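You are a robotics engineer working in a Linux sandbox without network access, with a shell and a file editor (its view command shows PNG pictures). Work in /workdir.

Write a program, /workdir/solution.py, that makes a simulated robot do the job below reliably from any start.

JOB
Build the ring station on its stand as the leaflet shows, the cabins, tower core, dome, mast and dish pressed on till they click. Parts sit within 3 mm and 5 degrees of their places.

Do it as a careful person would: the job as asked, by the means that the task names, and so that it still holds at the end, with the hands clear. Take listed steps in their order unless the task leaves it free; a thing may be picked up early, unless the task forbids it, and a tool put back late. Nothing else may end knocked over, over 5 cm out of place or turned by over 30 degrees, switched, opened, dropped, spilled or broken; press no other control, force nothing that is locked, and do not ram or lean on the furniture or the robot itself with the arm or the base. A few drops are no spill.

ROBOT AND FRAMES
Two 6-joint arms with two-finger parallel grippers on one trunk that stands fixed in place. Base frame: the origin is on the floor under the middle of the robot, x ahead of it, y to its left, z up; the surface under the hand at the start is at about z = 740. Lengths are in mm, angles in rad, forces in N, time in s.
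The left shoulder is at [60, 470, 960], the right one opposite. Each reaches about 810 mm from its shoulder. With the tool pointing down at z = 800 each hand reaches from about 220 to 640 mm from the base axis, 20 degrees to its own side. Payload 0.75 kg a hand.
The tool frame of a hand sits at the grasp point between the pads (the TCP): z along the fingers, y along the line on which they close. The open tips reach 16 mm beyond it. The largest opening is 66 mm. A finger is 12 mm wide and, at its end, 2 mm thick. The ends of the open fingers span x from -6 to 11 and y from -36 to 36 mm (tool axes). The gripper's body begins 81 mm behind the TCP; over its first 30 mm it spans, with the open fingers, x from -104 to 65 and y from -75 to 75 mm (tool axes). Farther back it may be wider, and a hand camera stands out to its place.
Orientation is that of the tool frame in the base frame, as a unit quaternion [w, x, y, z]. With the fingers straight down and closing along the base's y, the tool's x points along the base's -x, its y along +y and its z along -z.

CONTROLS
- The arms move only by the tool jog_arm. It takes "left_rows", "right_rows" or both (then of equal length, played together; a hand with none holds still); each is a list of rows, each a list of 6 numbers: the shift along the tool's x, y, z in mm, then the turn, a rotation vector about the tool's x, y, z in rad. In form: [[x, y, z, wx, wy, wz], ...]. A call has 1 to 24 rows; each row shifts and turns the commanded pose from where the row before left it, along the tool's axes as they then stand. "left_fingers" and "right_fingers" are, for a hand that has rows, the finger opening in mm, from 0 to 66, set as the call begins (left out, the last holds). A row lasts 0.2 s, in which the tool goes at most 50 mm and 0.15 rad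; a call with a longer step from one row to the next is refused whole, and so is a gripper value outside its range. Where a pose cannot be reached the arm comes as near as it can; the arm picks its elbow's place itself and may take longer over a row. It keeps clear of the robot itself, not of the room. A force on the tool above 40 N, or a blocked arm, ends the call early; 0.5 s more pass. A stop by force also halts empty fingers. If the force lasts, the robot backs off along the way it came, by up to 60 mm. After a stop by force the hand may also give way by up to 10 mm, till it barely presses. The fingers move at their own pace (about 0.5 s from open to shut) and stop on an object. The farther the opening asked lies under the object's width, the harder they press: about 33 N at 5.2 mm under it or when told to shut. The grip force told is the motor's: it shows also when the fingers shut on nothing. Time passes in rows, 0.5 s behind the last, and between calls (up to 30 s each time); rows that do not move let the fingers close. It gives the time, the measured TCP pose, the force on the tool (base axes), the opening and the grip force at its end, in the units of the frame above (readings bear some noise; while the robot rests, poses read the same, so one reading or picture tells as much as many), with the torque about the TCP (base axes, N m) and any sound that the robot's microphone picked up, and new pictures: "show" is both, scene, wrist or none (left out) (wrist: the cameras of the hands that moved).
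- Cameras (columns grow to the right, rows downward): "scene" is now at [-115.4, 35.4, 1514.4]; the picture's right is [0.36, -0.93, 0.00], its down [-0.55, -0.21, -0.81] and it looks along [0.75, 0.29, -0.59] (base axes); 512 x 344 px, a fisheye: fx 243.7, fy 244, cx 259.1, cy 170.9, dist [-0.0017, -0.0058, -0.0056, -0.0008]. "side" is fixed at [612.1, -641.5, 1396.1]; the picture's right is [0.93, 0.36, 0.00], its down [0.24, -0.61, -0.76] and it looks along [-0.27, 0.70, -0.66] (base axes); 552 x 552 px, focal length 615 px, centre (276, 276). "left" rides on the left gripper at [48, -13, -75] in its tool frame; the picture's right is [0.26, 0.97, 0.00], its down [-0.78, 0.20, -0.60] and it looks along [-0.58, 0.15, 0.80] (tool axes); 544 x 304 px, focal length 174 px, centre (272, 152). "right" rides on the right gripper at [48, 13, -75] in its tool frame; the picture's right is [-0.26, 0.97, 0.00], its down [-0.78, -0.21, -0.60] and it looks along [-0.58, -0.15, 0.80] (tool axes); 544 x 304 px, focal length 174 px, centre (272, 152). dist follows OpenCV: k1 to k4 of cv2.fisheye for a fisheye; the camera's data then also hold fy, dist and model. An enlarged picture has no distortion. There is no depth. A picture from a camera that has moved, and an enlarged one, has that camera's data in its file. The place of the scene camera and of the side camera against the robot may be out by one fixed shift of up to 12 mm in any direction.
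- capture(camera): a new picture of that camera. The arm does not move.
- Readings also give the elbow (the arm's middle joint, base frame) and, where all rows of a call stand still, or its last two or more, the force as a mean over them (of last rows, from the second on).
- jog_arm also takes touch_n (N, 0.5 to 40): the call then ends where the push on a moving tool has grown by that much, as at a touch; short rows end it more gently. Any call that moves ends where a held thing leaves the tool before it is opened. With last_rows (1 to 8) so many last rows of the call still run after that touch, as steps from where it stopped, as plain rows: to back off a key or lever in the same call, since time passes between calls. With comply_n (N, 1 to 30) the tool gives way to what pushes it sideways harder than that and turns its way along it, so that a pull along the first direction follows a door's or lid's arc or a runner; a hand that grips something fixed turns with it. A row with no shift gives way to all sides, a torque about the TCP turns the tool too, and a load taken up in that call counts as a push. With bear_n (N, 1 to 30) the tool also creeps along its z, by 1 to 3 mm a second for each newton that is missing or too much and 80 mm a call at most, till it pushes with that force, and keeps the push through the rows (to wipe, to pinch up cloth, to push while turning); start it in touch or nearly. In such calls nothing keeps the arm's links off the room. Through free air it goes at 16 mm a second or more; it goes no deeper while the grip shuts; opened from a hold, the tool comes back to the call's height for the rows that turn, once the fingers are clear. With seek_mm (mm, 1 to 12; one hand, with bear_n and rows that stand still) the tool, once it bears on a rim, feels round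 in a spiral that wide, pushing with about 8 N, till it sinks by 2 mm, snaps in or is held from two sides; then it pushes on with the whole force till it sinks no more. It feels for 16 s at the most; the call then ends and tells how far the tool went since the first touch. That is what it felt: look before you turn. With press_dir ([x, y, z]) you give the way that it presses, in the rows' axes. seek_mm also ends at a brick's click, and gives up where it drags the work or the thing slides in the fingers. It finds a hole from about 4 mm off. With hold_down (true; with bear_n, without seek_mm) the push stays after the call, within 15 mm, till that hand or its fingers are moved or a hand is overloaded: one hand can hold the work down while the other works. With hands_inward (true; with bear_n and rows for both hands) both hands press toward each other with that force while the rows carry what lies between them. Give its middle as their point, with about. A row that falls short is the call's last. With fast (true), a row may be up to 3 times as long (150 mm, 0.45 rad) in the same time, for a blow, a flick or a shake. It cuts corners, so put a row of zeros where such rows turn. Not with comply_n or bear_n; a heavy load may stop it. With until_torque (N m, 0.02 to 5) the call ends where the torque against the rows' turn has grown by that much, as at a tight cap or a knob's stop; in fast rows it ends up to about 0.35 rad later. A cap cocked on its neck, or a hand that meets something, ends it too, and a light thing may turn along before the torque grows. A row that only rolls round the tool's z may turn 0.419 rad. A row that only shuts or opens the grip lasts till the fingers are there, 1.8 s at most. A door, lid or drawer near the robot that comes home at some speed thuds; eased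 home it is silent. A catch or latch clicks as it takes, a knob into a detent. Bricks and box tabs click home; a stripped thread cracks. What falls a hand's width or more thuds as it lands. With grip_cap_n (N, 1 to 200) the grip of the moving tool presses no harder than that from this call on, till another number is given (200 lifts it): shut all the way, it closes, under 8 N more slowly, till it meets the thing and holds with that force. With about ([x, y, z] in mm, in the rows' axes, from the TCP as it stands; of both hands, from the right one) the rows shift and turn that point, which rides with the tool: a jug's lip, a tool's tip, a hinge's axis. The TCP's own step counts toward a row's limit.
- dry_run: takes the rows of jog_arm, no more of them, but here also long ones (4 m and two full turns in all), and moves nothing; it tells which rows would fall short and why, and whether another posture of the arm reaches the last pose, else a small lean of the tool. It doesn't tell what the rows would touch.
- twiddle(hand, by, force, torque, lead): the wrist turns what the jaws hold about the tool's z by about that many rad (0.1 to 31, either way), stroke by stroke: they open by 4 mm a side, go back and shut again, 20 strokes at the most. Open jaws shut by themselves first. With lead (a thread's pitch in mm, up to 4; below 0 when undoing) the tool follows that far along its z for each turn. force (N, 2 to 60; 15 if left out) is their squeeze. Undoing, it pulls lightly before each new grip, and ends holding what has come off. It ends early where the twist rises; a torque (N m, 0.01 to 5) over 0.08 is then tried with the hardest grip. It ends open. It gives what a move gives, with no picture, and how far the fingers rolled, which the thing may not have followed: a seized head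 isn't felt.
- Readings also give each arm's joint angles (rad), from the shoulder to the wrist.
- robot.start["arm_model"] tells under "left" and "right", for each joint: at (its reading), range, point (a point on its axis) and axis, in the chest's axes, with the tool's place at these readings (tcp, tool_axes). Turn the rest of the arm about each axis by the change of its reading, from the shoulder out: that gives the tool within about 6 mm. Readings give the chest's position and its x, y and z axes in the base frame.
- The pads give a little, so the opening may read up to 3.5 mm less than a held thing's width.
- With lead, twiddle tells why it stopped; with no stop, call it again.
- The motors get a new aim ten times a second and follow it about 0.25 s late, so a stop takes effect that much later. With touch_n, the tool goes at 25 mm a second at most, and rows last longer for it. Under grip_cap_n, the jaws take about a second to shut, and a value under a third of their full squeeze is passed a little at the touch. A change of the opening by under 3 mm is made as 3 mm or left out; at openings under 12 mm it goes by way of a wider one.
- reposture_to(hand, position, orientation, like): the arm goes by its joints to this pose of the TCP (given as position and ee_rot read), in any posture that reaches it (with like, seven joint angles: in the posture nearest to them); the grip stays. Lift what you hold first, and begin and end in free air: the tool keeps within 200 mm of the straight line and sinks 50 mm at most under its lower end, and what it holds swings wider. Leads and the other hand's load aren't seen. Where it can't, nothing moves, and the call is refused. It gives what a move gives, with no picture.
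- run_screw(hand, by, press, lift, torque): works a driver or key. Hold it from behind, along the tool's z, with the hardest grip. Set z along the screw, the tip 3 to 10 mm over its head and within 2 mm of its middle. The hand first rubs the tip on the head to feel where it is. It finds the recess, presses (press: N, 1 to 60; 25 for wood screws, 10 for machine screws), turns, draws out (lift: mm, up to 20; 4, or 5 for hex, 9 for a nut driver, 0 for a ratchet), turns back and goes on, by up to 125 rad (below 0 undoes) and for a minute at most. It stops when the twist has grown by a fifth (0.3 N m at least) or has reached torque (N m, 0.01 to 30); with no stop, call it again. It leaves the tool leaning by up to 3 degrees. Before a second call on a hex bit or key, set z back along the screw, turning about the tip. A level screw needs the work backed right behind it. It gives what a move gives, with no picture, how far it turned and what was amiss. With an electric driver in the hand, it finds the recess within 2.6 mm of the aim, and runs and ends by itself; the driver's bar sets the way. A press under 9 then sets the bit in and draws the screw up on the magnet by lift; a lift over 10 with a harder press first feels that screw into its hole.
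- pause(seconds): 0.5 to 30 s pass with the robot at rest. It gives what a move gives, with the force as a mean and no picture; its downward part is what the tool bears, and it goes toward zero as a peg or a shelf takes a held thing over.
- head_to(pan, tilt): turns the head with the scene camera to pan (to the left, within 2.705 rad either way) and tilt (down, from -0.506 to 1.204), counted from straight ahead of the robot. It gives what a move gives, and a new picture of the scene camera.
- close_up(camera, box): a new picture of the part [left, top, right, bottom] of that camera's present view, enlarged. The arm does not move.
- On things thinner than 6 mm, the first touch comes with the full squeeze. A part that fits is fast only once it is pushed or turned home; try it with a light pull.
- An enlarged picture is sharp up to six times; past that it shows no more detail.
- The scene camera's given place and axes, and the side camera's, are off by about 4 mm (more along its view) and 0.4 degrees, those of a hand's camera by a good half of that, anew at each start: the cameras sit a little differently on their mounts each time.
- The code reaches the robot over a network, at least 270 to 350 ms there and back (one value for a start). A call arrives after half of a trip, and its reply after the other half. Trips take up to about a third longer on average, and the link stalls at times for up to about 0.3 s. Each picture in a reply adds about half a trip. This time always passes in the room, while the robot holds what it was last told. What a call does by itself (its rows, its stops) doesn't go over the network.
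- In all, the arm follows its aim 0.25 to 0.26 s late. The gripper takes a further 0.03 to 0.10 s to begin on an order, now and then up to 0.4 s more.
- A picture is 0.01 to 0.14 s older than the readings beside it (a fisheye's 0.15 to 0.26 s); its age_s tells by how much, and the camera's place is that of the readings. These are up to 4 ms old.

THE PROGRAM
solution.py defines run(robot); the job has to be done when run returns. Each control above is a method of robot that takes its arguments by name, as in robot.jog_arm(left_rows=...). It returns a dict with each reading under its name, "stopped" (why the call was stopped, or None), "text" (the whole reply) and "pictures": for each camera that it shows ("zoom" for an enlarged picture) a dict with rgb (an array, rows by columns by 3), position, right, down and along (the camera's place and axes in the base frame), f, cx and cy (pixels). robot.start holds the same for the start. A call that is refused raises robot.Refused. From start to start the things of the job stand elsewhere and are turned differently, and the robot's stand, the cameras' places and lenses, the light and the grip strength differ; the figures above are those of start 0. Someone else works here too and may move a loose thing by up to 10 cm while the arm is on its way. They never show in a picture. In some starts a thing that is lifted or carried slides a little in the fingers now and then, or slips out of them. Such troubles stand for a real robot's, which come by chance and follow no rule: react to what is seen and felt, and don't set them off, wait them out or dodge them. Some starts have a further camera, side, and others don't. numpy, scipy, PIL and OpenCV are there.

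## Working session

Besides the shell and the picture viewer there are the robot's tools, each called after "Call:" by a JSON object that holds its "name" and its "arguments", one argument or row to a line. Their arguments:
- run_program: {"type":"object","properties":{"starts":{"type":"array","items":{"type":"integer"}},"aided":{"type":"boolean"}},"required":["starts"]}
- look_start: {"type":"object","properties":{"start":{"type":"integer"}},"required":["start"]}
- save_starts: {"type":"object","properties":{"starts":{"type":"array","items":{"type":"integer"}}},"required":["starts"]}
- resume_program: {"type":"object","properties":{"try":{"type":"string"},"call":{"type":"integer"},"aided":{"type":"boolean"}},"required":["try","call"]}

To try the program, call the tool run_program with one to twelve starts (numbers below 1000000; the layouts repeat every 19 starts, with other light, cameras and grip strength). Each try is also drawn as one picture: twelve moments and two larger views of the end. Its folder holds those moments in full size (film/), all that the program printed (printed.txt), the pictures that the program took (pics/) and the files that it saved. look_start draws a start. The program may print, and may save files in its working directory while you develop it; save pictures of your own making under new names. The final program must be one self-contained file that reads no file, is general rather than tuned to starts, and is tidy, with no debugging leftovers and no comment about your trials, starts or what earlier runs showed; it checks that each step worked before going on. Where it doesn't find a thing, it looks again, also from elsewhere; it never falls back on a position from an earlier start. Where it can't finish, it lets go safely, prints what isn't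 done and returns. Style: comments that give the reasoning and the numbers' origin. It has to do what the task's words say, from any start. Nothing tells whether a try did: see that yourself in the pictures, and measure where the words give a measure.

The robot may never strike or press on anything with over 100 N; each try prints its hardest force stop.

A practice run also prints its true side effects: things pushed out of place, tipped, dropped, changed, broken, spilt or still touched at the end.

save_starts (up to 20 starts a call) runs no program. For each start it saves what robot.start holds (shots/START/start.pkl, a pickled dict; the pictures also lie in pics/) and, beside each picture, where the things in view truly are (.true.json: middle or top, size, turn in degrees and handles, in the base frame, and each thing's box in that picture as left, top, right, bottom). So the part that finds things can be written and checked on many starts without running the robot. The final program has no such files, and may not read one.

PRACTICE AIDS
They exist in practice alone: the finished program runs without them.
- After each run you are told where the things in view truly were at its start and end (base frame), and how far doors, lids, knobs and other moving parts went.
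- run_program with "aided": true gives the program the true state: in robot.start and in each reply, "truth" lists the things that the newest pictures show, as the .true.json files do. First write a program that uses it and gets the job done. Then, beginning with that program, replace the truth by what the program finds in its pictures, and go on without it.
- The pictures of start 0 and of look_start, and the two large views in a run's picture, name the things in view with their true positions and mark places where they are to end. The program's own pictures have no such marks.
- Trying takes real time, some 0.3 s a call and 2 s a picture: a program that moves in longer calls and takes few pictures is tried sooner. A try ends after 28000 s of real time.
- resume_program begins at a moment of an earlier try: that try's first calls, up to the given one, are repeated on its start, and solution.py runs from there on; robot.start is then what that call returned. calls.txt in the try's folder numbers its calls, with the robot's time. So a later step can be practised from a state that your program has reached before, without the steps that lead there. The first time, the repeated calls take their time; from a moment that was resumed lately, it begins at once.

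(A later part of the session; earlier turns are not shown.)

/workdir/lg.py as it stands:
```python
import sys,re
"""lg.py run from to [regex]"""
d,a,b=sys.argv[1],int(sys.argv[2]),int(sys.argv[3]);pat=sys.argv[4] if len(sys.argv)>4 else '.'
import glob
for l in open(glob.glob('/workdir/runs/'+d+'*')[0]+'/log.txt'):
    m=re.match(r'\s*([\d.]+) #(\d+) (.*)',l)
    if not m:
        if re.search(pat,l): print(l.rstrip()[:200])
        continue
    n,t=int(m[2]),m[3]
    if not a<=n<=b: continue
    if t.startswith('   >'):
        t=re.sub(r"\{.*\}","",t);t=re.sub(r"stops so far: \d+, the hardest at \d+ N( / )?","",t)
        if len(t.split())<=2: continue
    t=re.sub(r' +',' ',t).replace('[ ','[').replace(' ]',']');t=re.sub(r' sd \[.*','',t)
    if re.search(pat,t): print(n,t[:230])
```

Call:
{"name": "run_program", "arguments": {
  "starts": [127,120,121,122,123,124,125,126,128,129,130,131]
}}

```text
start 127: the program ran to its end; ended at 1359 s after 867 calls; force stops 0; side effects: none; picture: runs/052_start127/film.png
truly, at the start (base frame, mm): station stand middle [477.0, -59.0, 773.0], turned -92.0 degrees; ring segment middle [550.0, 242.0, 750.0], turned -93.0 degrees; cabin middle [540.0, 129.0, 754.0], turned -93.0 degrees; ring segment middle [492.0, 246.0, 750.0], turned -93.0 degrees; cabin middle [476.0, 132.0, 754.0], turned -93.0 degrees; ring segment middle [435.0, 249.0, 750.0], turned -93.0 degrees; cabin middle [412.0, 136.0, 754.0], turned -93.0 degrees; ring segment middle [377.0, 252.0, 750.0], turned -93.0 degrees; cabin middle [329.0, 195.0, 754.0], turned -10.0 degrees; deck ring middle [472.0, -332.0, 750.0], turned -90.0 degrees; solar panel middle [546.0, -245.0, 785.0], turned -90.0 degrees; solar panel middle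 [546.0, -335.0, 785.0], turned -90.0 degrees; tower core middle [501.0, -265.0, 759.0], turned 129.0 degrees; dome middle [410.0, -254.0, 756.0], turned -109.0 degrees; mast middle [277.0, -368.0, 746.0], turned 131.0 degrees; radar dish middle [346.0, -334.0, 754.0], turned 56.0 degrees
truly, at the end (base frame, mm): station stand middle [476.0, -58.0, 773.0], turned -93.0 degrees; ring segment middle [530.0, -9.0, 793.0], turned -48.0 degrees; cabin middle [396.0, -54.0, 807.0], turned 177.0 degrees; ring segment middle [428.0, -4.0, 793.0], turned 42.0 degrees; cabin middle [556.0, -62.0, 807.0], turned -3.0 degrees; ring segment middle [525.0, -111.0, 793.0], turned -138.0 degrees; cabin middle [480.0, 22.0, 807.0], turned 87.0 degrees; ring segment middle [422.0, -106.0, 793.0], turned 132.0 degrees; cabin middle [472.0, -138.0, 807.0], turned -93.0 degrees; deck ring middle [476.0, -58.0, 837.0], turned 87.0 degrees; solar panel middle [477.0, -10.0, 827.0], turned -93.0 degrees; solar panel middle [474.0, -106.0, 827.0], turned 87.0 degrees; tower core middle [476.0, -58.0, 820.0], turned 163.0 degrees; dome middle [476.0, -58.0, 854.0], turned 43.0 degrees; mast middle [476.0, -58.0, 877.0], turned 87.0 degrees; radar dish middle [476.0, -58.0, 900.0], turned -61.0 degrees
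[]

start 120: the program ran to its end; ended at 1412 s after 874 calls; force stops 0; side effects: none; picture: runs/052_start120/film.png
truly, at the start (base frame, mm): station stand middle [420.0, -66.0, 773.0], turned -179.0 degrees; ring segment middle [550.0, 226.0, 750.0], turned -90.0 degrees; cabin middle [546.0, 112.0, 754.0], turned -90.0 degrees; ring segment middle [492.0, 226.0, 750.0], turned -90.0 degrees; cabin middle [475.0, 96.0, 754.0], turned 79.0 degrees; ring segment middle [434.0, 226.0, 750.0], turned -90.0 degrees; cabin middle [418.0, 112.0, 754.0], turned -90.0 degrees; ring segment middle [376.0, 226.0, 750.0], turned -90.0 degrees; cabin middle [354.0, 112.0, 754.0], turned -90.0 degrees; deck ring middle [472.0, -332.0, 750.0], turned -90.0 degrees; solar panel middle [546.0, -245.0, 785.0], turned -90.0 degrees; solar panel middle [546.0, -335.0, 785.0], turned -90.0 degrees; tower core middle [481.0, -210.0, 759.0], turned -18.0 degrees; dome middle [400.0, -248.0, 756.0], turned -9.0 degrees; mast middle [564.0, -173.0, 746.0], turned 88.0 degrees; radar dish middle [347.0, -326.0, 754.0], turned 91.0 degrees
truly, at the end (base frame, mm): station stand middle [421.0, -66.0, 773.0], turned -179.0 degrees; ring segment middle [471.0, -14.0, 793.0], turned -44.0 degrees; cabin middle [422.0, -146.0, 807.0], turned 91.0 degrees; ring segment middle [369.0, -16.0, 793.0], turned 46.0 degrees; cabin middle [501.0, -65.0, 807.0], turned 0.0 degrees; ring segment middle [370.0, -118.0, 793.0], turned 136.0 degrees; cabin middle [420.0, 14.0, 807.0], turned 91.0 degrees; ring segment middle [472.0, -117.0, 793.0], turned -134.0 degrees; cabin middle [341.0, -67.0, 807.0], turned 1.0 degrees; deck ring middle [420.0, -66.0, 837.0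], turned -109.0 degrees; solar panel middle [373.0, -66.0, 827.0], turned -179.0 degrees; solar panel middle [469.0, -66.0, 827.0], turned 1.0 degrees; tower core middle [421.0, -66.0, 820.0], turned -60.0 degrees; dome middle [421.0, -66.0, 854.0], turned 144.0 degrees; mast middle [421.0, -66.0, 877.0], turned 163.0 degrees; radar dish middle [421.0, -66.0, 900.0], turned 4.0 degrees
Taking stock: the deck has moved.
[]

start 121: the program ran to its end; ended at 1544 s after 974 calls; force stops 0; side effects: none; picture: runs/052_start121/film.png
truly, at the start (base frame, mm): station stand middle [497.0, -64.0, 773.0], turned 172.0 degrees; ring segment middle [714.0, 266.0, 745.0], turned 50.0 degrees; cabin middle [596.0, 112.0, 754.0], turned -90.0 degrees; ring segment middle [581.0, 257.0, 750.0], turned 21.0 degrees; cabin middle [505.0, 92.0, 754.0], turned -93.0 degrees; ring segment middle [484.0, 226.0, 750.0], turned -90.0 degrees; cabin middle [556.0, 175.0, 754.0], turned -131.0 degrees; ring segment middle [426.0, 226.0, 750.0], turned -90.0 degrees; cabin middle [404.0, 112.0, 754.0], turned -90.0 degrees; deck ring middle [541.0, -303.0, 750.0], turned -73.0 degrees; solar panel middle [596.0, -245.0, 785.0], turned -90.0 degrees; solar panel middle [596.0, -335.0, 785.0], turned -90.0 degrees; tower core middle [548.0, -231.0, 760.0], turned 22.0 degrees; dome middle [435.0, -210.0, 756.0], turned 72.0 degrees; mast middle [620.0, -182.0, 751.0], turned 130.0 degrees; radar dish middle [360.0, -266.0, 749.0], turned -156.0 degrees
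truly, at the end (base frame, mm): station stand middle [498.0, -63.0, 773.0], turned 174.0 degrees; ring segment middle [543.0, -119.0, 793.0], turned -141.0 degrees; cabin middle [506.0, 17.0, 807.0], turned -97.0 degrees; ring segment middle [554.0, -17.0, 793.0], turned -51.0 degrees; cabin middle [418.0, -54.0, 807.0], turned 174.0 degrees; ring segment middle [452.0, -6.0, 793.0], turned 39.0 degrees; cabin middle [577.0, -71.0, 807.0], turned -7.0 degrees; ring segment middle [441.0, -108.0, 793.0], turned 129.0 degrees; cabin middle [489.0, -142.0, 807.0], turned -96.0 degrees; deck ring middle [497.0, -62.0, 837.0], turned -51.0 degrees; solar panel middle [546.0, -67.0, 827.0], turned -6.0 degrees; solar panel middle [450.0, -56.0, 827.0], turned 174.0 degrees; tower core middle [498.0, -63.0, 820.0], turned 161.0 degrees; dome middle [498.0, -63.0, 854.0], turned -135.0 degrees; mast middle [498.0, -63.0, 877.0], turned 83.0 degrees; radar dish middle [498.0, -63.0, 900.0], turned -2.0 degrees
Taking stock: no hand can take the mast.
Taking stock: something keeps the hand from the mast.
Taking stock: the mast is not where it was.
[]

start 122: the program ran to its end; ended at 1349 s after 861 calls; force stops 0; side effects: none; picture: runs/052_start122/film.png
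truly, at the start (base frame, mm): station stand middle [398.0, -57.0, 773.0], turned -97.0 degrees; ring segment middle [610.0, 261.0, 745.0], turned -104.0 degrees; cabin middle [496.0, 112.0, 754.0], turned -90.0 degrees; ring segment middle [442.0, 226.0, 750.0], turned -90.0 degrees; cabin middle [432.0, 112.0, 754.0], turned -90.0 degrees; ring segment middle [384.0, 226.0, 750.0], turned -90.0 degrees; cabin middle [368.0, 112.0, 754.0], turned -90.0 degrees; ring segment middle [326.0, 226.0, 750.0], turned -90.0 degrees; cabin middle [277.0, 136.0, 754.0], turned 11.0 degrees; deck ring middle [413.0, -337.0, 750.0], turned -88.0 degrees; solar panel middle [483.0, -247.0, 785.0], turned -88.0 degrees; solar panel middle [487.0, -337.0, 785.0], turned -88.0 degrees; tower core middle [371.0, -245.0, 759.0], turned 15.0 degrees; dome middle [356.0, -303.0, 756.0], turned -90.0 degrees; mast middle [307.0, -376.0, 751.0], turned -134.0 degrees; radar dish middle [441.0, -258.0, 754.0], turned -27.0 degrees
truly, at the end (base frame, mm): station stand middle [397.0, -56.0, 773.0], turned -97.0 degrees; ring segment middle [442.0, -113.0, 793.0], turned -142.0 degrees; cabin middle [318.0, -47.0, 807.0], turned -6.0 degrees; ring segment middle [353.0, 0.0, 793.0], turned 38.0 degrees; cabin middle [388.0, -136.0, 807.0], turned -97.0 degrees; ring segment middle [454.0, -12.0, 793.0], turned -52.0 degrees; cabin middle [407.0, 23.0, 807.0], turned 83.0 degrees; ring segment middle [341.0, -101.0, 793.0], turned 128.0 degrees; cabin middle [477.0, -66.0, 807.0], turned -7.0 degrees; deck ring middle [398.0, -57.0, 837.0], turned 123.0 degrees; solar panel middle [403.0, -9.0, 827.0], turned -97.0 degrees; solar panel middle [392.0, -104.0, 827.0], turned 83.0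 degrees; tower core middle [397.0, -56.0, 820.0], turned -63.0 degrees; dome middle [397.0, -56.0, 854.0], turned 40.0 degrees; mast middle [397.0, -56.0, 877.0], turned 111.0 degrees; radar dish middle [397.0, -56.0, 900.0], turned 164.0 degrees
Taking stock: the cabin has moved.
[]

start 123: the program ran to its end; ended at 1310 s after 818 calls; force stops 0; side effects: none; picture: runs/052_start123/film.png
truly, at the start (base frame, mm): station stand middle [423.0, -66.0, 773.0], turned -10.0 degrees; ring segment middle [634.0, 172.0, 745.0], turned 103.0 degrees; cabin middle [489.0, 126.0, 754.0], turned -91.0 degrees; ring segment middle [437.0, 241.0, 750.0], turned -91.0 degrees; cabin middle [425.0, 127.0, 754.0], turned -91.0 degrees; ring segment middle [379.0, 242.0, 750.0], turned -91.0 degrees; cabin middle [361.0, 128.0, 754.0], turned -91.0 degrees; ring segment middle [357.0, 347.0, 745.0], turned 169.0 degrees; cabin middle [276.0, 198.0, 754.0], turned -165.0 degrees; deck ring middle [433.0, -330.0, 750.0], turned -116.0 degrees; solar panel middle [496.0, -245.0, 785.0], turned -90.0 degrees; solar panel middle [496.0, -335.0, 785.0], turned -90.0 degrees; tower core middle [450.0, -236.0, 759.0], turned 157.0 degrees; dome middle [371.0, -224.0, 756.0], turned 138.0 degrees; mast middle [316.0, -221.0, 751.0], turned -13.0 degrees; radar dish middle [308.0, -344.0, 754.0], turned 180.0 degrees
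truly, at the end (base frame, mm): station stand middle [423.0, -67.0, 773.0], turned -11.0 degrees; ring segment middle [363.0, -107.0, 793.0], turned 124.0 degrees; cabin middle [408.0, -145.0, 807.0], turned 79.0 degrees; ring segment middle [382.0, -7.0, 793.0], turned 34.0 degrees; cabin middle [438.0, 12.0, 807.0], turned 79.0 degrees; ring segment middle [482.0, -26.0, 793.0], turned -56.0 degrees; cabin middle [344.0, -52.0, 807.0], turned -11.0 degrees; ring segment middle [463.0, -126.0, 793.0], turned -146.0 degrees; cabin middle [501.0, -82.0, 807.0], turned 169.0 degrees; deck ring middle [423.0, -66.0, 837.0], turned 170.0 degrees; solar panel middle [376.0, -58.0, 827.0], turned 169.0 degrees; solar panel middle [470.0, -76.0, 827.0], turned -11.0 degrees; tower core middle [423.0, -67.0, 820.0], turned -69.0 degrees; dome middle [423.0, -67.0, 854.0], turned 68.0 degrees; mast middle [423.0, -67.0, 877.0], turned -56.0 degrees; radar dish middle [423.0, -67.0, 900.0], turned 90.0 degrees
[]

start 124: the program ran to its end; ended at 1471 s after 943 calls; force stops 0; side effects: none; picture: runs/052_start124/film.png
truly, at the start (base frame, mm): station stand middle [517.0, -56.0, 773.0], turned -168.0 degrees; ring segment middle [550.0, 226.0, 750.0], turned -90.0 degrees; cabin middle [546.0, 112.0, 754.0], turned -90.0 degrees; ring segment middle [492.0, 226.0, 750.0], turned -90.0 degrees; cabin middle [482.0, 112.0, 754.0], turned -90.0 degrees; ring segment middle [434.0, 226.0, 750.0], turned -90.0 degrees; cabin middle [418.0, 112.0, 754.0], turned -90.0 degrees; ring segment middle [376.0, 226.0, 750.0], turned -90.0 degrees; cabin middle [357.0, 134.0, 754.0], turned 33.0 degrees; deck ring middle [420.0, -327.0, 750.0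], turned -10.0 degrees; solar panel middle [538.0, -262.0, 785.0], turned -92.0 degrees; solar panel middle [535.0, -352.0, 785.0], turned -92.0 degrees; tower core middle [355.0, -273.0, 759.0], turned 91.0 degrees; dome middle [343.0, -222.0, 756.0], turned 95.0 degrees; mast middle [422.0, -228.0, 751.0], turned -3.0 degrees; radar dish middle [341.0, -375.0, 754.0], turned 156.0 degrees
truly, at the end (base frame, mm): station stand middle [517.0, -56.0, 773.0], turned -168.0 degrees; ring segment middle [556.0, 5.0, 793.0], turned -34.0 degrees; cabin middle [533.0, -134.0, 807.0], turned 102.0 degrees; ring segment middle [577.0, -96.0, 793.0], turned -123.0 degrees; cabin middle [501.0, 23.0, 807.0], turned -78.0 degrees; ring segment middle [456.0, -16.0, 793.0], turned 57.0 degrees; cabin middle [595.0, -40.0, 807.0], turned -168.0 degrees; ring segment middle [477.0, -116.0, 793.0], turned 147.0 degrees; cabin middle [438.0, -72.0, 807.0], turned -169.0 degrees; deck ring middle [517.0, -56.0, 837.0], turned -75.0 degrees; solar panel middle [564.0, -46.0, 827.0], turned -168.0 degrees; solar panel middle [469.0, -64.0, 827.0], turned 12.0 degrees; tower core middle [517.0, -56.0, 820.0], turned -91.0 degrees; dome middle [517.0, -56.0, 854.0], turned -122.0 degrees; mast middle [517.0, -56.0, 877.0], turned -94.0 degrees; radar dish middle [517.0, -56.0, 900.0], turned 36.0 degrees
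Taking stock: the cabin is not where it was.
[]

start 125: the program ran to its end; ended at 1600 s after 1033 calls; force stops 0; side effects: none; picture: runs/052_start125/film.png
truly, at the start (base frame, mm): station stand middle [418.0, -61.0, 773.0], turned -15.0 degrees; ring segment middle [609.0, 189.0, 745.0], turned 63.0 degrees; cabin middle [493.0, 228.0, 754.0], turned 106.0 degrees; ring segment middle [438.0, 237.0, 750.0], turned -89.0 degrees; cabin middle [470.0, 108.0, 754.0], turned 169.0 degrees; ring segment middle [380.0, 236.0, 750.0], turned -89.0 degrees; cabin middle [365.0, 121.0, 754.0], turned -89.0 degrees; ring segment middle [322.0, 235.0, 750.0], turned -89.0 degrees; cabin middle [301.0, 121.0, 754.0], turned -89.0 degrees; deck ring middle [421.0, -349.0, 750.0], turned 79.0 degrees; solar panel middle [496.0, -245.0, 785.0], turned -90.0 degrees; solar panel middle [496.0, -335.0, 785.0], turned -90.0 degrees; tower core middle [415.0, -214.0, 759.0], turned -53.0 degrees; dome middle [298.0, -267.0, 756.0], turned 57.0 degrees; mast middle [415.0, -274.0, 751.0], turned 134.0 degrees; radar dish middle [319.0, -341.0, 754.0], turned -33.0 degrees
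truly, at the end (base frame, mm): station stand middle [417.0, -61.0, 773.0], turned -16.0 degrees; ring segment middle [452.0, -124.0, 793.0], turned -151.0 degrees; cabin middle [340.0, -39.0, 807.0], turned 164.0 degrees; ring segment middle [382.0, 2.0, 793.0], turned 29.0 degrees; cabin middle [439.0, 16.0, 807.0], turned -106.0 degrees; ring segment middle [480.0, -26.0, 793.0], turned -61.0 degrees; cabin middle [494.0, -83.0, 807.0], turned 164.0 degrees; ring segment middle [354.0, -96.0, 793.0], turned 119.0 degrees; cabin middle [395.0, -138.0, 807.0], turned -106.0 degrees; deck ring middle [417.0, -61.0, 837.0], turned 139.0 degrees; solar panel middle [464.0, -74.0, 827.0], turned -16.0 degrees; solar panel middle [371.0, -48.0, 827.0], turned -16.0 degrees; tower core middle [417.0, -61.0, 820.0], turned 0.0 degrees; dome middle [417.0, -61.0, 854.0], turned -115.0 degrees; mast middle [417.0, -61.0, 877.0], turned -79.0 degrees; radar dish middle [417.0, -61.0, 900.0], turned -141.0 degrees
Taking stock: the cabin would not go on.
Taking stock: the dish is not where it was.
[]

start 126: the program ran to its end; ended at 1343 s after 879 calls; force stops 0; side effects: none; picture: runs/052_start126/film.png
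truly, at the start (base frame, mm): station stand middle [486.0, -4.0, 773.0], turned 0.0 degrees; ring segment middle [554.0, 273.0, 750.0], turned -90.0 degrees; cabin middle [548.0, 180.0, 754.0], turned 67.0 degrees; ring segment middle [496.0, 273.0, 750.0], turned -90.0 degrees; cabin middle [486.0, 159.0, 754.0], turned -90.0 degrees; ring segment middle [438.0, 273.0, 750.0], turned -90.0 degrees; cabin middle [422.0, 159.0, 754.0], turned -90.0 degrees; ring segment middle [380.0, 272.0, 750.0], turned -90.0 degrees; cabin middle [358.0, 158.0, 754.0], turned -90.0 degrees; deck ring middle [467.0, -295.0, 750.0], turned -85.0 degrees; solar panel middle [533.0, -202.0, 785.0], turned -85.0 degrees; solar panel middle [541.0, -292.0, 785.0], turned -85.0 degrees; tower core middle [482.0, -218.0, 759.0], turned -123.0 degrees; dome middle [330.0, -203.0, 756.0], turned -97.0 degrees; mast middle [552.0, -138.0, 751.0], turned 113.0 degrees; radar dish middle [351.0, -291.0, 754.0], turned -136.0 degrees
truly, at the end (base frame, mm): station stand middle [403.0, 11.0, 773.0], turned 5.0 degrees; ring segment middle [450.0, 66.0, 793.0], turned -40.0 degrees; cabin middle [323.0, 4.0, 807.0], turned 5.0 degrees; ring segment middle [348.0, 58.0, 793.0], turned 50.0 degrees; cabin middle [410.0, -69.0, 807.0], turned -85.0 degrees; ring segment middle [357.0, -44.0, 793.0], turned 140.0 degrees; cabin middle [397.0, 91.0, 807.0], turned -85.0 degrees; ring segment middle [458.0, -36.0, 793.0], turned -130.0 degrees; cabin middle [483.0, 18.0, 807.0], turned 5.0 degrees; deck ring middle [403.0, 11.0, 837.0], turned -172.0 degrees; solar panel middle [451.0, 15.0, 827.0], turned -175.0 degrees; solar panel middle [356.0, 8.0, 827.0], turned 5.0 degrees; tower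 core middle [403.0, 11.0, 820.0], turned -72.0 degrees; dome middle [403.0, 11.0, 854.0], turned 133.0 degrees; mast middle [403.0, 11.0, 877.0], turned -76.0 degrees; radar dish middle [403.0, 11.0, 900.0], turned 91.0 degrees
Taking stock: the left arm is not calibrated.
[]

start 128: the program ran to its end; ended at 1500 s after 934 calls; force stops 0; side effects: none; picture: runs/052_start128/film.png
truly, at the start (base frame, mm): station stand middle [477.0, -56.0, 773.0], turned -84.0 degrees; ring segment middle [608.0, 238.0, 750.0], turned -94.0 degrees; cabin middle [596.0, 125.0, 754.0], turned -94.0 degrees; ring segment middle [550.0, 242.0, 750.0], turned -94.0 degrees; cabin middle [532.0, 129.0, 754.0], turned -94.0 degrees; ring segment middle [492.0, 246.0, 750.0], turned -94.0 degrees; cabin middle [468.0, 133.0, 754.0], turned -94.0 degrees; ring segment middle [408.0, 271.0, 750.0], turned 51.0 degrees; cabin middle [415.0, 183.0, 754.0], turned -83.0 degrees; deck ring middle [522.0, -332.0, 750.0], turned -90.0 degrees; solar panel middle [596.0, -245.0, 785.0], turned -90.0 degrees; solar panel middle [596.0, -335.0, 785.0], turned -90.0 degrees; tower core middle [523.0, -269.0, 759.0], turned 91.0 degrees; dome middle [453.0, -283.0, 756.0], turned -16.0 degrees; mast middle [438.0, -407.0, 746.0], turned -132.0 degrees; radar dish middle [361.0, -319.0, 749.0], turned -50.0 degrees
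truly, at the end (base frame, mm): station stand middle [477.0, -56.0, 773.0], turned -85.0 degrees; ring segment middle [523.0, 0.0, 793.0], turned -40.0 degrees; cabin middle [485.0, -135.0, 807.0], turned -85.0 degrees; ring segment middle [533.0, -102.0, 793.0], turned -130.0 degrees; cabin middle [469.0, 24.0, 807.0], turned -85.0 degrees; ring segment middle [421.0, -10.0, 793.0], turned 50.0 degrees; cabin middle [557.0, -48.0, 807.0], turned 5.0 degrees; ring segment middle [431.0, -112.0, 793.0], turned 141.0 degrees; cabin middle [397.0, -63.0, 807.0], turned 5.0 degrees; deck ring middle [477.0, -56.0, 837.0], turned -114.0 degrees; solar panel middle [471.0, -8.0, 827.0], turned -84.0 degrees; solar panel middle [482.0, -103.0, 827.0], turned -85.0 degrees; tower core middle [477.0, -56.0, 820.0], turned 167.0 degrees; dome middle [477.0, -56.0, 854.0], turned -157.0 degrees; mast middle [477.0, -56.0, 877.0], turned 141.0 degrees; radar dish middle [477.0, -56.0, 900.0], turned 91.0 degrees
[]

start 129: the program ran to its end; ended at 1428 s after 890 calls; force stops 0; side effects: none; picture: runs/052_start129/film.png
truly, at the start (base frame, mm): station stand middle [429.0, -14.0, 773.0], turned -92.0 degrees; ring segment middle [551.0, 294.0, 750.0], turned -90.0 degrees; cabin middle [548.0, 180.0, 754.0], turned -90.0 degrees; ring segment middle [493.0, 293.0, 750.0], turned -90.0 degrees; cabin middle [484.0, 179.0, 754.0], turned -90.0 degrees; ring segment middle [435.0, 293.0, 750.0], turned -90.0 degrees; cabin middle [420.0, 179.0, 754.0], turned -90.0 degrees; ring segment middle [377.0, 292.0, 750.0], turned -90.0 degrees; cabin middle [334.0, 187.0, 754.0], turned 31.0 degrees; deck ring middle [484.0, -293.0, 750.0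], turned -72.0 degrees; solar panel middle [540.0, -196.0, 785.0], turned -92.0 degrees; solar panel middle [537.0, -286.0, 785.0], turned -92.0 degrees; tower core middle [507.0, -197.0, 759.0], turned -48.0 degrees; dome middle [428.0, -194.0, 756.0], turned -127.0 degrees; mast middle [379.0, -266.0, 751.0], turned 143.0 degrees; radar dish middle [341.0, -345.0, 749.0], turned 17.0 degrees
truly, at the end (base frame, mm): station stand middle [429.0, -13.0, 773.0], turned -92.0 degrees; ring segment middle [380.0, 39.0, 793.0], turned 43.0 degrees; cabin middle [426.0, -93.0, 807.0], turned -92.0 degrees; ring segment middle [482.0, 36.0, 793.0], turned -47.0 degrees; cabin middle [509.0, -16.0, 807.0], turned -2.0 degrees; ring segment middle [376.0, -63.0, 793.0], turned 133.0 degrees; cabin middle [432.0, 67.0, 807.0], turned 88.0 degrees; ring segment middle [478.0, -66.0, 793.0], turned -137.0 degrees; cabin middle [349.0, -10.0, 807.0], turned 178.0 degrees; deck ring middle [429.0, -13.0, 837.0], turned 178.0 degrees; solar panel middle [430.0, 35.0, 827.0], turned -92.0 degrees; solar panel middle [427.0, -61.0, 827.0], turned 88.0 degrees; tower core middle [429.0, -13.0, 820.0], turned -51.0 degrees; dome middle [429.0, -13.0, 854.0], turned 103.0 degrees; mast middle [429.0, -13.0, 877.0], turned -77.0 degrees; radar dish middle [429.0, -13.0, 900.0], turned -150.0 degrees
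Taking stock: the segment has moved.
Taking stock: the core is not where it was.
[]

start 130: the program ran to its end; ended at 1524 s after 906 calls; force stops 0; side effects: none; picture: runs/052_start130/film.png
truly, at the start (base frame, mm): station stand middle [501.0, 41.0, 773.0], turned -94.0 degrees; ring segment middle [725.0, 335.0, 745.0], turned 97.0 degrees; cabin middle [596.0, 212.0, 754.0], turned -90.0 degrees; ring segment middle [542.0, 326.0, 750.0], turned -90.0 degrees; cabin middle [532.0, 212.0, 754.0], turned -90.0 degrees; ring segment middle [484.0, 326.0, 750.0], turned -90.0 degrees; cabin middle [468.0, 212.0, 754.0], turned -90.0 degrees; ring segment middle [387.0, 324.0, 750.0], turned 87.0 degrees; cabin middle [404.0, 212.0, 754.0], turned -90.0 degrees; deck ring middle [522.0, -232.0, 750.0], turned -90.0 degrees; solar panel middle [596.0, -145.0, 785.0], turned -90.0 degrees; solar panel middle [596.0, -235.0, 785.0], turned -90.0 degrees; tower core middle [480.0, -139.0, 759.0], turned -151.0 degrees; dome middle [554.0, -140.0, 756.0], turned -125.0 degrees; mast middle [437.0, -159.0, 751.0], turned -147.0 degrees; radar dish middle [381.0, -260.0, 754.0], turned -1.0 degrees
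truly, at the end (base frame, mm): station stand middle [501.0, 41.0, 773.0], turned -94.0 degrees; ring segment middle [548.0, -14.0, 793.0], turned -139.0 degrees; cabin middle [581.0, 35.0, 807.0], turned -5.0 degrees; ring segment middle [454.0, 96.0, 793.0], turned 41.0 degrees; cabin middle [421.0, 47.0, 807.0], turned 176.0 degrees; ring segment middle [556.0, 88.0, 793.0], turned -49.0 degrees; cabin middle [507.0, 121.0, 807.0], turned 86.0 degrees; ring segment middle [446.0, -6.0, 793.0], turned 131.0 degrees; cabin middle [495.0, -39.0, 807.0], turned -94.0 degrees; deck ring middle [501.0, 41.0, 837.0], turned 56.0 degrees; solar panel middle [498.0, -7.0, 827.0], turned -94.0 degrees; solar panel middle [505.0, 89.0, 827.0], turned -95.0 degrees; tower core middle [501.0, 41.0, 820.0], turned 180.0 degrees; dome middle [501.0, 41.0, 854.0], turned -4.0 degrees; mast middle [501.0, 41.0, 877.0], turned 176.0 degrees; radar dish middle [501.0, 41.0, 900.0], turned 151.0 degrees
Taking stock: the core is not where it was.
Taking stock: the dome has moved.
[]

start 131: the program ran to its end; ended at 1362 s after 858 calls; force stops 0; side effects: none; picture: runs/052_start131/film.png
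truly, at the start (base frame, mm): station stand middle [518.0, -54.0, 773.0], turned -89.0 degrees; ring segment middle [600.0, 226.0, 750.0], turned -90.0 degrees; cabin middle [596.0, 112.0, 754.0], turned -90.0 degrees; ring segment middle [542.0, 226.0, 750.0], turned -90.0 degrees; cabin middle [532.0, 112.0, 754.0], turned -90.0 degrees; ring segment middle [484.0, 226.0, 750.0], turned -90.0 degrees; cabin middle [468.0, 112.0, 754.0], turned -90.0 degrees; ring segment middle [427.0, 238.0, 750.0], turned 99.0 degrees; cabin middle [394.0, 150.0, 754.0], turned -70.0 degrees; deck ring middle [458.0, -313.0, 750.0], turned -115.0 degrees; solar panel middle [596.0, -245.0, 785.0], turned -90.0 degrees; solar panel middle [596.0, -335.0, 785.0], turned -90.0 degrees; tower core middle [391.0, -294.0, 759.0], turned 22.0 degrees; dome middle [430.0, -232.0, 756.0], turned -90.0 degrees; mast middle [430.0, -192.0, 754.0], turned -178.0 degrees; radar dish middle [349.0, -229.0, 751.0], turned 107.0 degrees
truly, at the end (base frame, mm): station stand middle [518.0, -54.0, 773.0], turned -90.0 degrees; ring segment middle [569.0, -105.0, 793.0], turned -135.0 degrees; cabin middle [517.0, 26.0, 807.0], turned -90.0 degrees; ring segment middle [466.0, -3.0, 793.0], turned 45.0 degrees; cabin middle [518.0, -134.0, 807.0], turned 90.0 degrees; ring segment middle [467.0, -105.0, 793.0], turned 135.0 degrees; cabin middle [598.0, -54.0, 807.0], turned -180.0 degrees; ring segment middle [568.0, -2.0, 793.0], turned -45.0 degrees; cabin middle [438.0, -54.0, 807.0], turned 0.0 degrees; deck ring middle [517.0, -54.0, 837.0], turned 81.0 degrees; solar panel middle [518.0, -6.0, 827.0], turned -90.0 degrees; solar panel middle [518.0, -102.0, 827.0], turned -90.0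 degrees; tower core middle [518.0, -54.0, 820.0], turned 177.0 degrees; dome middle [518.0, -54.0, 854.0], turned 63.0 degrees; mast middle [518.0, -54.0, 877.0], turned 177.0 degrees; radar dish middle [518.0, -54.0, 900.0], turned -41.0 degrees
[]
```

```bash
cd /workdir; python3 lg.py 052_start126 0 110 '.' | cut -c1-220 | head -90; echo; python3 lg.py 052_start125 0 2000 'TROUBLE|heard|pick' | cut -c1-200; echo; python3 lg.py 052_start121 0 2000 'TROUBLE|heard|pick|dragged' | cut -c1-200
```

```text
15 calibrate left match 0.76 [19.2 -7.58 -16.01 -4.22 2.72 -5.03]
18 calibrate left match 0.65 [-1.82 2.55 4.88 0.02 0.75 0.35]
21 calibrate left match 0.76 [0.68 -0.55 -0.92 -0.17 0.03 0.]
24 calibrate left match 0.71 [-4.32 0.48 1.28 0.26 0.67 0.28]
29 calibrate left match 0.76 [-0.97 2. 2.02 0.16 0.01 0.03]
32 calibrate left match 0.73 [-0.11 0.07 0.8 -0.12 0.02 -0.13]
35 calibrate left match 0.73 [0.86 0.28 -0.34 0.01 0.06 0.02]
36 eye match 0.94 [2.61 -1.6 -2.93] [-0.9 -0.87 1.19]
45 stand moved [82.65 -15.07 0. -0. -0. -3.06] [-1.8 -0.43 0.22 5.31 -0.45 0.88] [-0.9 -0.87 2.19] [-3. -5.13 -3.76] [-1.71 2.48 1.75]
45 TROUBLE the left arm is not calibrated
55 calibrate left match 0.67 [11.76 6.89 -0.53 -2.68 4.16 -5.34]
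58 calibrate left match 0.73 [3.06 -1.33 0.98 -0.6 -0.43 -0.79]
61 calibrate left match 0.74 [1.07 0.39 0.13 0.01 0. 0.07]
64 calibrate left match 0.72 [-0.58 1.08 -0.06 -0.02 0.01 0.09]
67 calibrate left match 0.74 [0.75 1.21 0.21 0.18 0.17 -0.04]
71 calibrate left match 0.71 [-0.22 -0.64 -0.34 -0.09 0.03 -0.13]
74 calibrate left match 0.73 [-0.31 0.51 0.02 0.14 0.4 0.04]
75 eye match 0.95 [0.86 0.77 -0.7] [-0.88 -0.72 0.66]
78 stand moved [0.31 -0.02 0. 0. 0. -0.] [-1.81 -0.43 0.24 5.34 -0.44 0.83] [-0.88 -0.72 1.66] [-3.13 -5. -3.76] [-1.69 2.42 1.79]
82 calibrate right match 0.66 [1.24 1.66 3.29 0.09 -0.38 2.3]
85 calibrate right match 0.63 [1.45 -0.25 -0.18 -0.39 0.1 0.22]
88 calibrate right match 0.71 [3.1 3.57 -2.21 -0.04 -0.12 0.19]
91 calibrate right match 0.73 [2.14 -1.2 0.03 0.36 -0.22 0.2]
94 calibrate right match 0.66 [-4.2 3.03 1.84 0.69 0.95 -0.41]
98 calibrate right match 0.70 [-0.37 0.39 0.07 0.28 0.14 -0.14]
101 calibrate right match 0.70 [0.08 0.03 0.38 0.17 -0.44 0.06]
102 eye match 0.95 [-0.63 -2.27 -3.13] [-0.09 0.32 -0.2]
106 stand moved [-0.21 -0.08 0. 0. 0. -0.] [-0.03 0.03 -0.07 0.01 -1.3 2.35] [-0.09 0.32 0.8] [-0.41 -2.4 -3.76] [0.72 1.94 3.33]

85 pick left segment cost 1.1 lean 14 width 17 skew [0. 0. 0.] [451.47 246.47 748.43] 
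129 pick left segment cost 1.7 lean 28 width 17 skew [0. 0. 0.] [394.22 230.48 749.22] 
171 pick left segment cost 2.9 lean 21 width 17 skew [0. 0. 0.] [335.97 219.1 749.24] 
216 pick left segment cost 13.1 lean 35 width 17 skew [0. 0. 0.] [598.17 143.74 745.41] relay
246 pick right segment cost 2.9 lean 7 width 17 skew [0. 0. 0.] [339.41 51.69 743.11] 
300 pick left cabin cost 0.6 lean 14 width 19.7 skew [0. 0. 0.] [497.82 222.21 750.65] 
329  > reposture_to heard: snap
337 pick left cabin cost 0.5 lean 14 width 19.7 skew [0. 0. 0.] [473.74 101.55 750.29] 
370  > reposture_to heard: snap
382 pick right cabin cost 7.2 lean 28 width 41.5 skew [0. 6.88 0.] [367.74 119.92 752.44] 
524 TROUBLE the cabin would not go on
555 pick right cabin cost 1.6 lean 14 width 19.7 skew [0. 0. 0.] [447.72 -300.43 749.09] 
589  > reposture_to heard: snap
599 pick left cabin cost 6.0 lean 14 width 19.7 skew [0. 0. 0.] [304.79 118.18 749.64] relay
627 pick right cabin cost 0.6 lean 14 width 19.7 skew [0. 0. 0.] [307.62 18.17 745.11] 
658  > reposture_to heard: snap
666 pick right core cost 10.3 lean 21 width 28 skew [0. 0. 0.] [419.77 -216.49 753.76] relay
695 pick right core cost 0.7 lean 7 width 28 skew [0. 0. 0.] [372.01 -341.92 761.03] 
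727  > reposture_to heard: snap
735 pick right deck cost 1.2 lean 0 width 50 skew [0. 0. 0.] [422.26 -353.84 745.34] 
784 pick right dome cost 2.1 lean 21 width 34 skew [0. 0. 0.] [297.9 -270.97 748.] 
817  > reposture_to heard: snap
826 pick right mast cost 5.7 lean 14 width 9.6 skew [0. 0. 0.] [416.16 -278.96 746.03] 
858  > reposture_to heard: snap
878 TROUBLE the dish is not where it was
899 pick right dish cost 0.9 lean 23 width 36 skew [0. 0. 0.] [317.11 -314.09 756.53] 
932  > reposture_to heard: snap
940 pick right panel cost 1.1 lean 7 width 3 skew [0. 0. 0.] [498.94 -340.64 806.19] 
978 pick right panel cost 1.3 lean 7 width 3 skew [0. 0. 0.] [499.08 -250.85 806.62] 

86 pick left segment cost 2.3 lean 28 width 17 skew [0. 0. 0.] [431.88 203.72 750.17] 
126 pick left segment cost 2.8 lean 35 width 17 skew [0. 0. 0.] [556.93 254.88 750.64] 
168 pick left segment cost 3.2 lean 28 width 17 skew [0. 0. 0.] [482.75 189.01 749.63] 
210 pick left segment cost 40.5 lean 35 width 17 skew [0. 0. -34.38] [720.52 284.89 745.59] relay
242 pick right segment cost 11.0 lean 14 width 17 skew [0. 0. 0.] [394.31 44.42 743.56] relay
272 pick right segment cost 1.9 lean 7 width 17 skew [0. 0. 0.] [473.83 -317.48 747.03] 
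328 pick left cabin cost 1.1 lean 28 width 19.7 skew [0. 0. 0.] [600.46 115.99 751.34] 
361  > reposture_to heard: snap
369 pick left cabin cost 1.2 lean 28 width 19.7 skew [0. 0. 0.] [509.8 95.93 750.98] 
399  > reposture_to heard: snap
409 pick right cabin cost 9.2 lean 35 width 41.5 skew [0. 0. 0.] [404.8 118.77 750.39] 
442  > reposture_to heard: snap
452 pick left cabin cost 8.0 lean 7 width 19.7 skew [0. 0. 0.] [557.82 178.36 750.21] relay
481 pick right cabin cost 2.6 lean 42 width 19.7 skew [0. 0. 0.] [411.7 120.88 751.59] 
514  > reposture_to heard: snap
522 pick right core cost 3.3 lean 27 width 28 skew [0. 0. 0.] [563.29 -222.83 752.5] 
575  > reposture_to heard: snap
583 pick right deck cost 0.9 lean 14 width 50 skew [0. 0. 0.] [547. -298.04 746.95] 
637 pick right dome cost 2.0 lean 14 width 34 skew [0. 0. 0.] [439.71 -208.27 748.06] 
670  > reposture_to heard: snap
688 TROUBLE no hand can take the mast
708 pick right mast cost 8.9 lean 23 width 9.6 skew [0. 0. 0.] [626.68 -177.09 747.27] 
715 TROUBLE something keeps the hand from the mast
749 TROUBLE the mast is not where it was
769 pick right mast cost 18.1 lean 16 width 9.6 skew [0. 0. 0.] [634.2 -166.35 741.8] relay
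799 pick right mast cost 4.5 lean 35 width 9.6 skew [0. 0. 0.] [470.41 -301.74 747.82] 
832  > reposture_to heard: snap
840 pick right dish cost 0.8 lean 21 width 36 skew [0. 0. 0.] [366.06 -265.95 750.46] 
870  > reposture_to heard: snap
878 pick right panel cost 1.7 lean 21 width 3 skew [0. 0. 0.] [605.58 -327.64 807.85] 
919 pick right panel cost 4.4 lean 48 width 32 skew [0. 0. 0.] [605.36 -239.19 813.53] 
```

View /workdir/runs/052_start126/film.png

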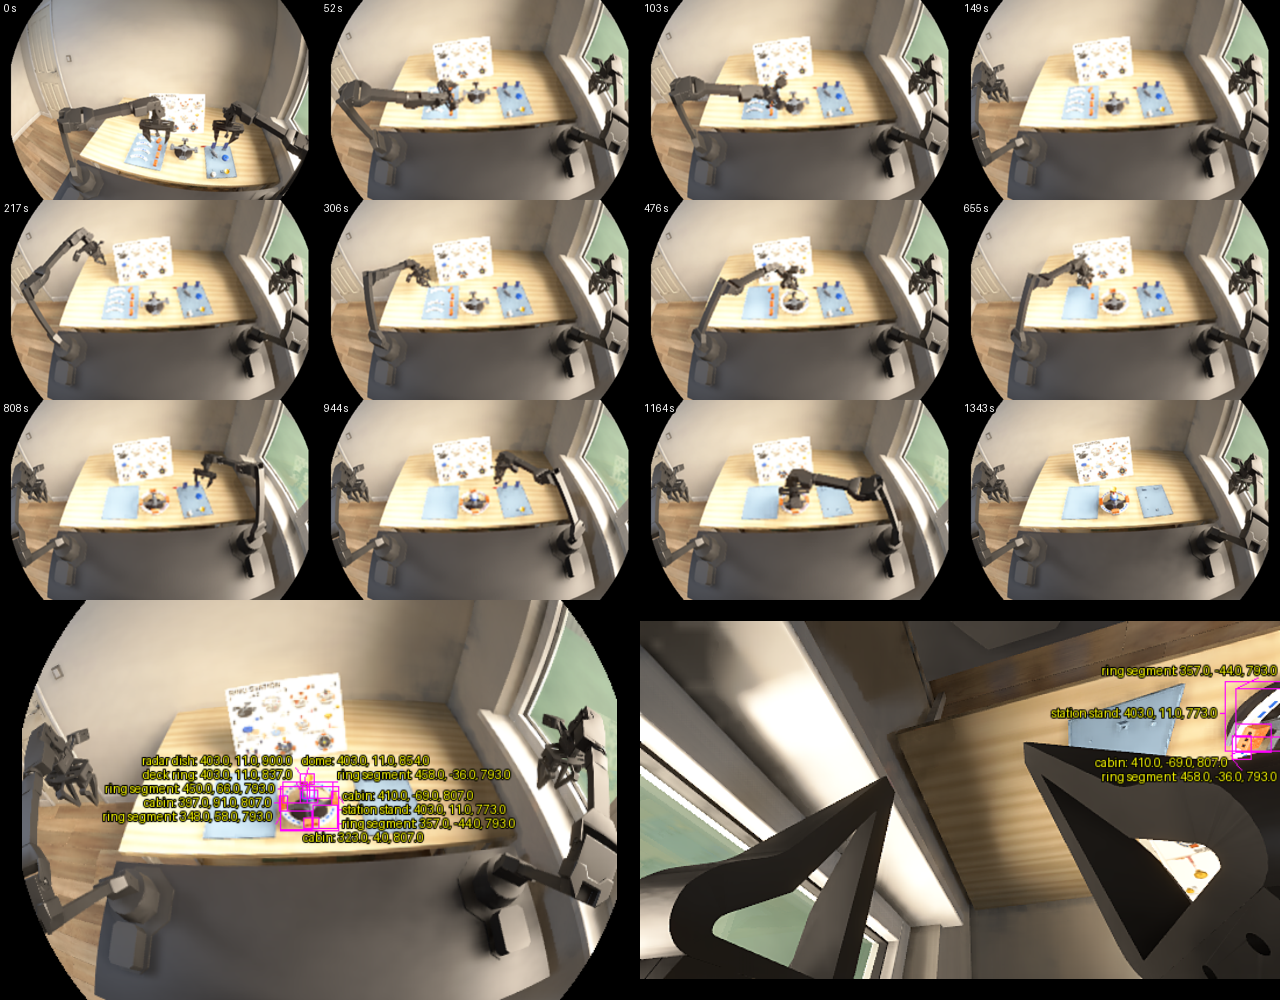

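```bash
cd /workdir; python3 lg.py 052_start125 375 530 '.' | cut -c1-170 | head -130
```

```text
382 inspect cabin match 0.80 n 500 [0.01 -0.47 0.75] tilt 0.4
382 pick right cabin cost 7.2 lean 28 width 41.5 skew [0. 6.88 0.] [367.74 119.92 752.44] 
386 second match 0.83 n 500 [-0.08 -0.2 0.21]
390 at grasp [-0.36 0.6 0.26 -0.13 0.25 -0.09] [1.5 2.7 0.9]
391 gripped 42.0
393 held match 0.54 n 494 [-0.21 -1.22 0.53 2.8 0.05 5.57]
396 held match 0.49 n 494 [0.2 0.08 -0.36 -0.17 -0.01 -0.35]
397 station match 0.72 n 200 [-0.01 -1.25 -0.37 -0.11 -0.2 0.87]
403 held match 0.54 n 495 [0.06 0.07 -0.14 -0.09 -0.04 -0.17]
403 station match 0.59 n 164 [0.13 0.72 -0. 0.36 0.06 0.08]
403 miss [-0.14 -0.69 0.23 -0.73 0.01 -0.13]
407 lined up [0.22 1.13 0.72 -0.17 -0.09 0.16]
408 lowered 10.0 [-1. 0.48 -9.64 -0.09 0.38 0.22] [-1.2 -2.9 2.5]
409 lowered 7.5 [-1.44 1.47 -8.11 -0.02 0.22 0.32] [-4. -4.3 6.7]
410 lowered 4.5 [-1.75 1.12 -7.69 -0.43 -0.08 0.57] [-4.3 -5.2 10.7]
411 pushed 3 [-1.63 1.18 -7.52 -0.35 -0.25 0.93] [-0.8 -0.8 7.2]
412 pushed 6 [-1.63 1.98 -6.99 -0.07 -0.32 1.22] [0.1 -0.1 10.]
418 held match 0.61 n 494 [-0.22 0.04 0.14 -0.2 0.03 -0.19]
418 station match 0.61 n 165 [0.2 0.63 -0.14 0.38 0.08 0.08]
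418 miss [-0.53 -0.45 1. -0.19 0.04 -0.18]
422 lined up [-0. -0.66 -0.76 -0.02 0.19 -0.31]
423 lowered 10.0 [-0.75 -0.59 -10.56 -0.11 0.13 -0.12] [-0.4 -0.4 2.9]
424 lowered 7.5 [-1.04 -0.43 -9.79 -0.01 0.16 -0.17] [-5.9 -3.7 6.5]
425 lowered 4.5 [-1.14 -0.68 -9.22 -0.12 0.06 -0.13] [-8.7 -6.2 11.9]
426 pushed 3 [-1.44 -1.11 -8.99 -0.14 0.21 0.13] [1.5 1.3 9.2]
427 pushed 6 [-1.49 -1.05 -8.96 -0.1 0.42 -0.05] [2.6 1.3 11.3]
431 station match 0.67 n 199 [0.04 0.26 -0.18 -0.07 -0.2 0.07]
437 held match 0.71 n 497 [-0.2 0.38 -0.65 -0.98 -0.01 -1.87]
437 station match 0.57 n 163 [0.05 0.38 -0.13 0.34 0.08 0.03]
437 miss [0.71 0.69 0.91 -0.25 -0.27 -2.11]
441 lined up [0.73 0.59 0.76 0.37 -0.51 -0.11]
442 lowered 10.0 [0.8 0.43 -9.63 0.32 -0.51 -0.22] [-0.7 -1.1 3.7]
443 lowered 7.5 [0.43 0.01 -9.64 0.18 -0.42 -0.16] [-2.7 -3.3 5.1]
444 lowered 4.5 [-0.23 -0.58 -9.51 -0.08 -0.44 0.06] [-5.7 -6.2 12.3]
445 pushed 3 [-1.09 -1.08 -9.27 -0.21 0.29 -0.13] [3.4 2.3 8.9]
446 pushed 6 [-0.99 -0.83 -9.21 -0.09 0.36 -0.07] [-0.1 1.3 9.8]
450 held match 0.73 n 498 [-0.01 -0. -0.08 -0.06 0.02 -0.14]
450 station match 0.67 n 151 [0.06 0.24 -0.09 0.37 0.17 -0.22]
450 miss [-0.24 0.39 0.3 -0.47 -0.01 -0.63]
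454 lined up [-0.75 -0.19 -0.48 -0.35 0.06 0.06]
455 lowered 10.0 [-0.51 -0.91 -10.33 -0.5 0.11 -0.26] [1.3 0.9 3.5]
456 lowered 7.5 [-0.48 -0.08 -8.38 -0.24 -0.01 -0.22] [-3.9 -1.9 4.2]
457 lowered 4.5 [-1.35 -0.19 -7.6 -0.4 -0.16 -0.02] [-2.3 -2.2 6.]
458 pushed 3 [-1.62 -0.67 -6.93 -0.42 -0.32 0.79] [3.3 2.8 4.8]
459 pushed 6 [-1.39 0.15 -6.3 -0.14 -0.21 0.8] [3.3 2. 8.5]
463 station match 0.73 n 187 [0.18 -0.13 -0.15 -0.04 -0.19 -0.06]
469 held match 0.75 n 499 [0. 0.11 -0.04 -0.27 0.03 -0.33]
469 station match 0.59 n 161 [-0.21 0.48 -0.3 0.36 0.15 -0.17]
469 miss [0.04 0.16 0.91 -0.57 -0.39 -0.82]
473 lined up [-0.32 0.26 -0.29 0.02 -0.21 0.13]
474 lowered 10.0 [0.4 0.11 -9.57 0.09 -0.14 -0.56] [-2.5 -2.1 3.3]
475 lowered 7.5 [-0.67 -0.62 -9.76 -0.16 -0.03 -0.25] [-0.9 -1.3 6.5]
476 lowered 4.5 [-1.39 -1.36 -9.35 -0.42 0.18 -0.33] [-2.8 -3. 8.8]
477 pushed 3 [-1.55 -1.37 -9.22 -0.26 0.36 -0.27] [4.2 2.1 7.4]
478 pushed 6 [-1.54 -1.16 -8.97 -0.14 0.49 -0.26] [4.2 2.4 11.7]
484 held match 0.74 n 500 [0.01 0.06 -0.1 -0.12 -0.01 -0.23]
484 station match 0.64 n 148 [-0.1 0.47 -0.01 0.38 0.11 -0.12]
484 miss [-0.46 0.7 1.66 -0.04 0.04 0.04]
485 lined up [-0.11 -0.18 0.31 -0.05 0.17 0.01]
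486 lowered 10.0 [0.24 0.28 -9.78 0.06 0.02 0.03] [-3.1 -2.1 2.7]
487 lowered 7.5 [0.86 -0.04 -7.48 0.05 -0.2 -0.08] [-4.1 -3.3 3.6]
488 lowered 4.5 [-0.11 0.18 -7.51 -0.19 -0.27 0.15] [-5.8 -6.5 10.2]
489 pushed 3 [-0.14 0.55 -7.09 0.01 -0.05 0.25] [1.1 -0.5 10.3]
490 pushed 6 [0.02 0.54 -6.87 0.08 0.03 0.25] [-2.5 -1.3 12.6]
494 station match 0.70 n 195 [-0.08 0.39 -0.1 -0. -0.21 0.06]
500 held match 0.77 n 500 [-0.02 0.06 -0.03 -0.05 0.01 -0.12]
500 station match 0.65 n 164 [-0.2 0.31 -0.16 0.36 0.14 -0.2]
500 miss [-0.43 0.8 0.82 -0.36 0.09 -0.34]
503 lined up [0.08 -0.02 0.21 -0.2 0.16 -0.01]
504 lowered 10.0 [-0.09 -0.36 -10.24 -0.22 0.18 0.12] [-0.6 -1.1 3.]
505 lowered 7.5 [-0.48 -0.77 -9.16 -0.33 0.19 0.19] [-1.9 -1.7 4.8]
506 lowered 4.5 [-0.83 -0.9 -9.09 -0.32 0.35 0.08] [-6. -4.8 11.8]
507 pushed 3 [-0.91 -0.69 -8.96 -0.03 0.46 0.] [-2.1 -0.5 5.8]
508 pushed 6 [-0.85 -0.55 -8.92 -0.08 0.4 -0.11] [-0.4 0.4 8.1]
514 held match 0.77 n 500 [-0.02 0.05 0.03 -0.09 -0. -0.13]
514 station match 0.66 n 139 [-0. 0.3 -0.23 0.29 0.11 -0.2]
514 miss [-0.37 0.74 1.53 -0.25 -0.44 -0.11]
518 lined up [-0.1 -0.04 0.41 -0.2 -0.37 -0.17]
519 lowered 10.0 [-0.09 -0.47 -10.21 -0.27 -0.38 -0.25] [-0.7 -0.8 3.]
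520 lowered 7.5 [-0.01 -0.42 -9.41 -0.17 -0.24 -0.66] [-2.8 -3.2 6.5]
521 lowered 4.5 [-1.24 -1. -8.3 -0.38 -0.08 -0.58] [-5.6 -4.8 9.]
522 pushed 3 [-1.45 -1.29 -7.73 -0.27 -0.13 0.2] [5.6 3.5 5.]
523 pushed 6 [-1.35 -0.76 -6.58 -0.17 0.06 0.65] [0.7 2.8 6.2]
524 TROUBLE the cabin would not go on
```

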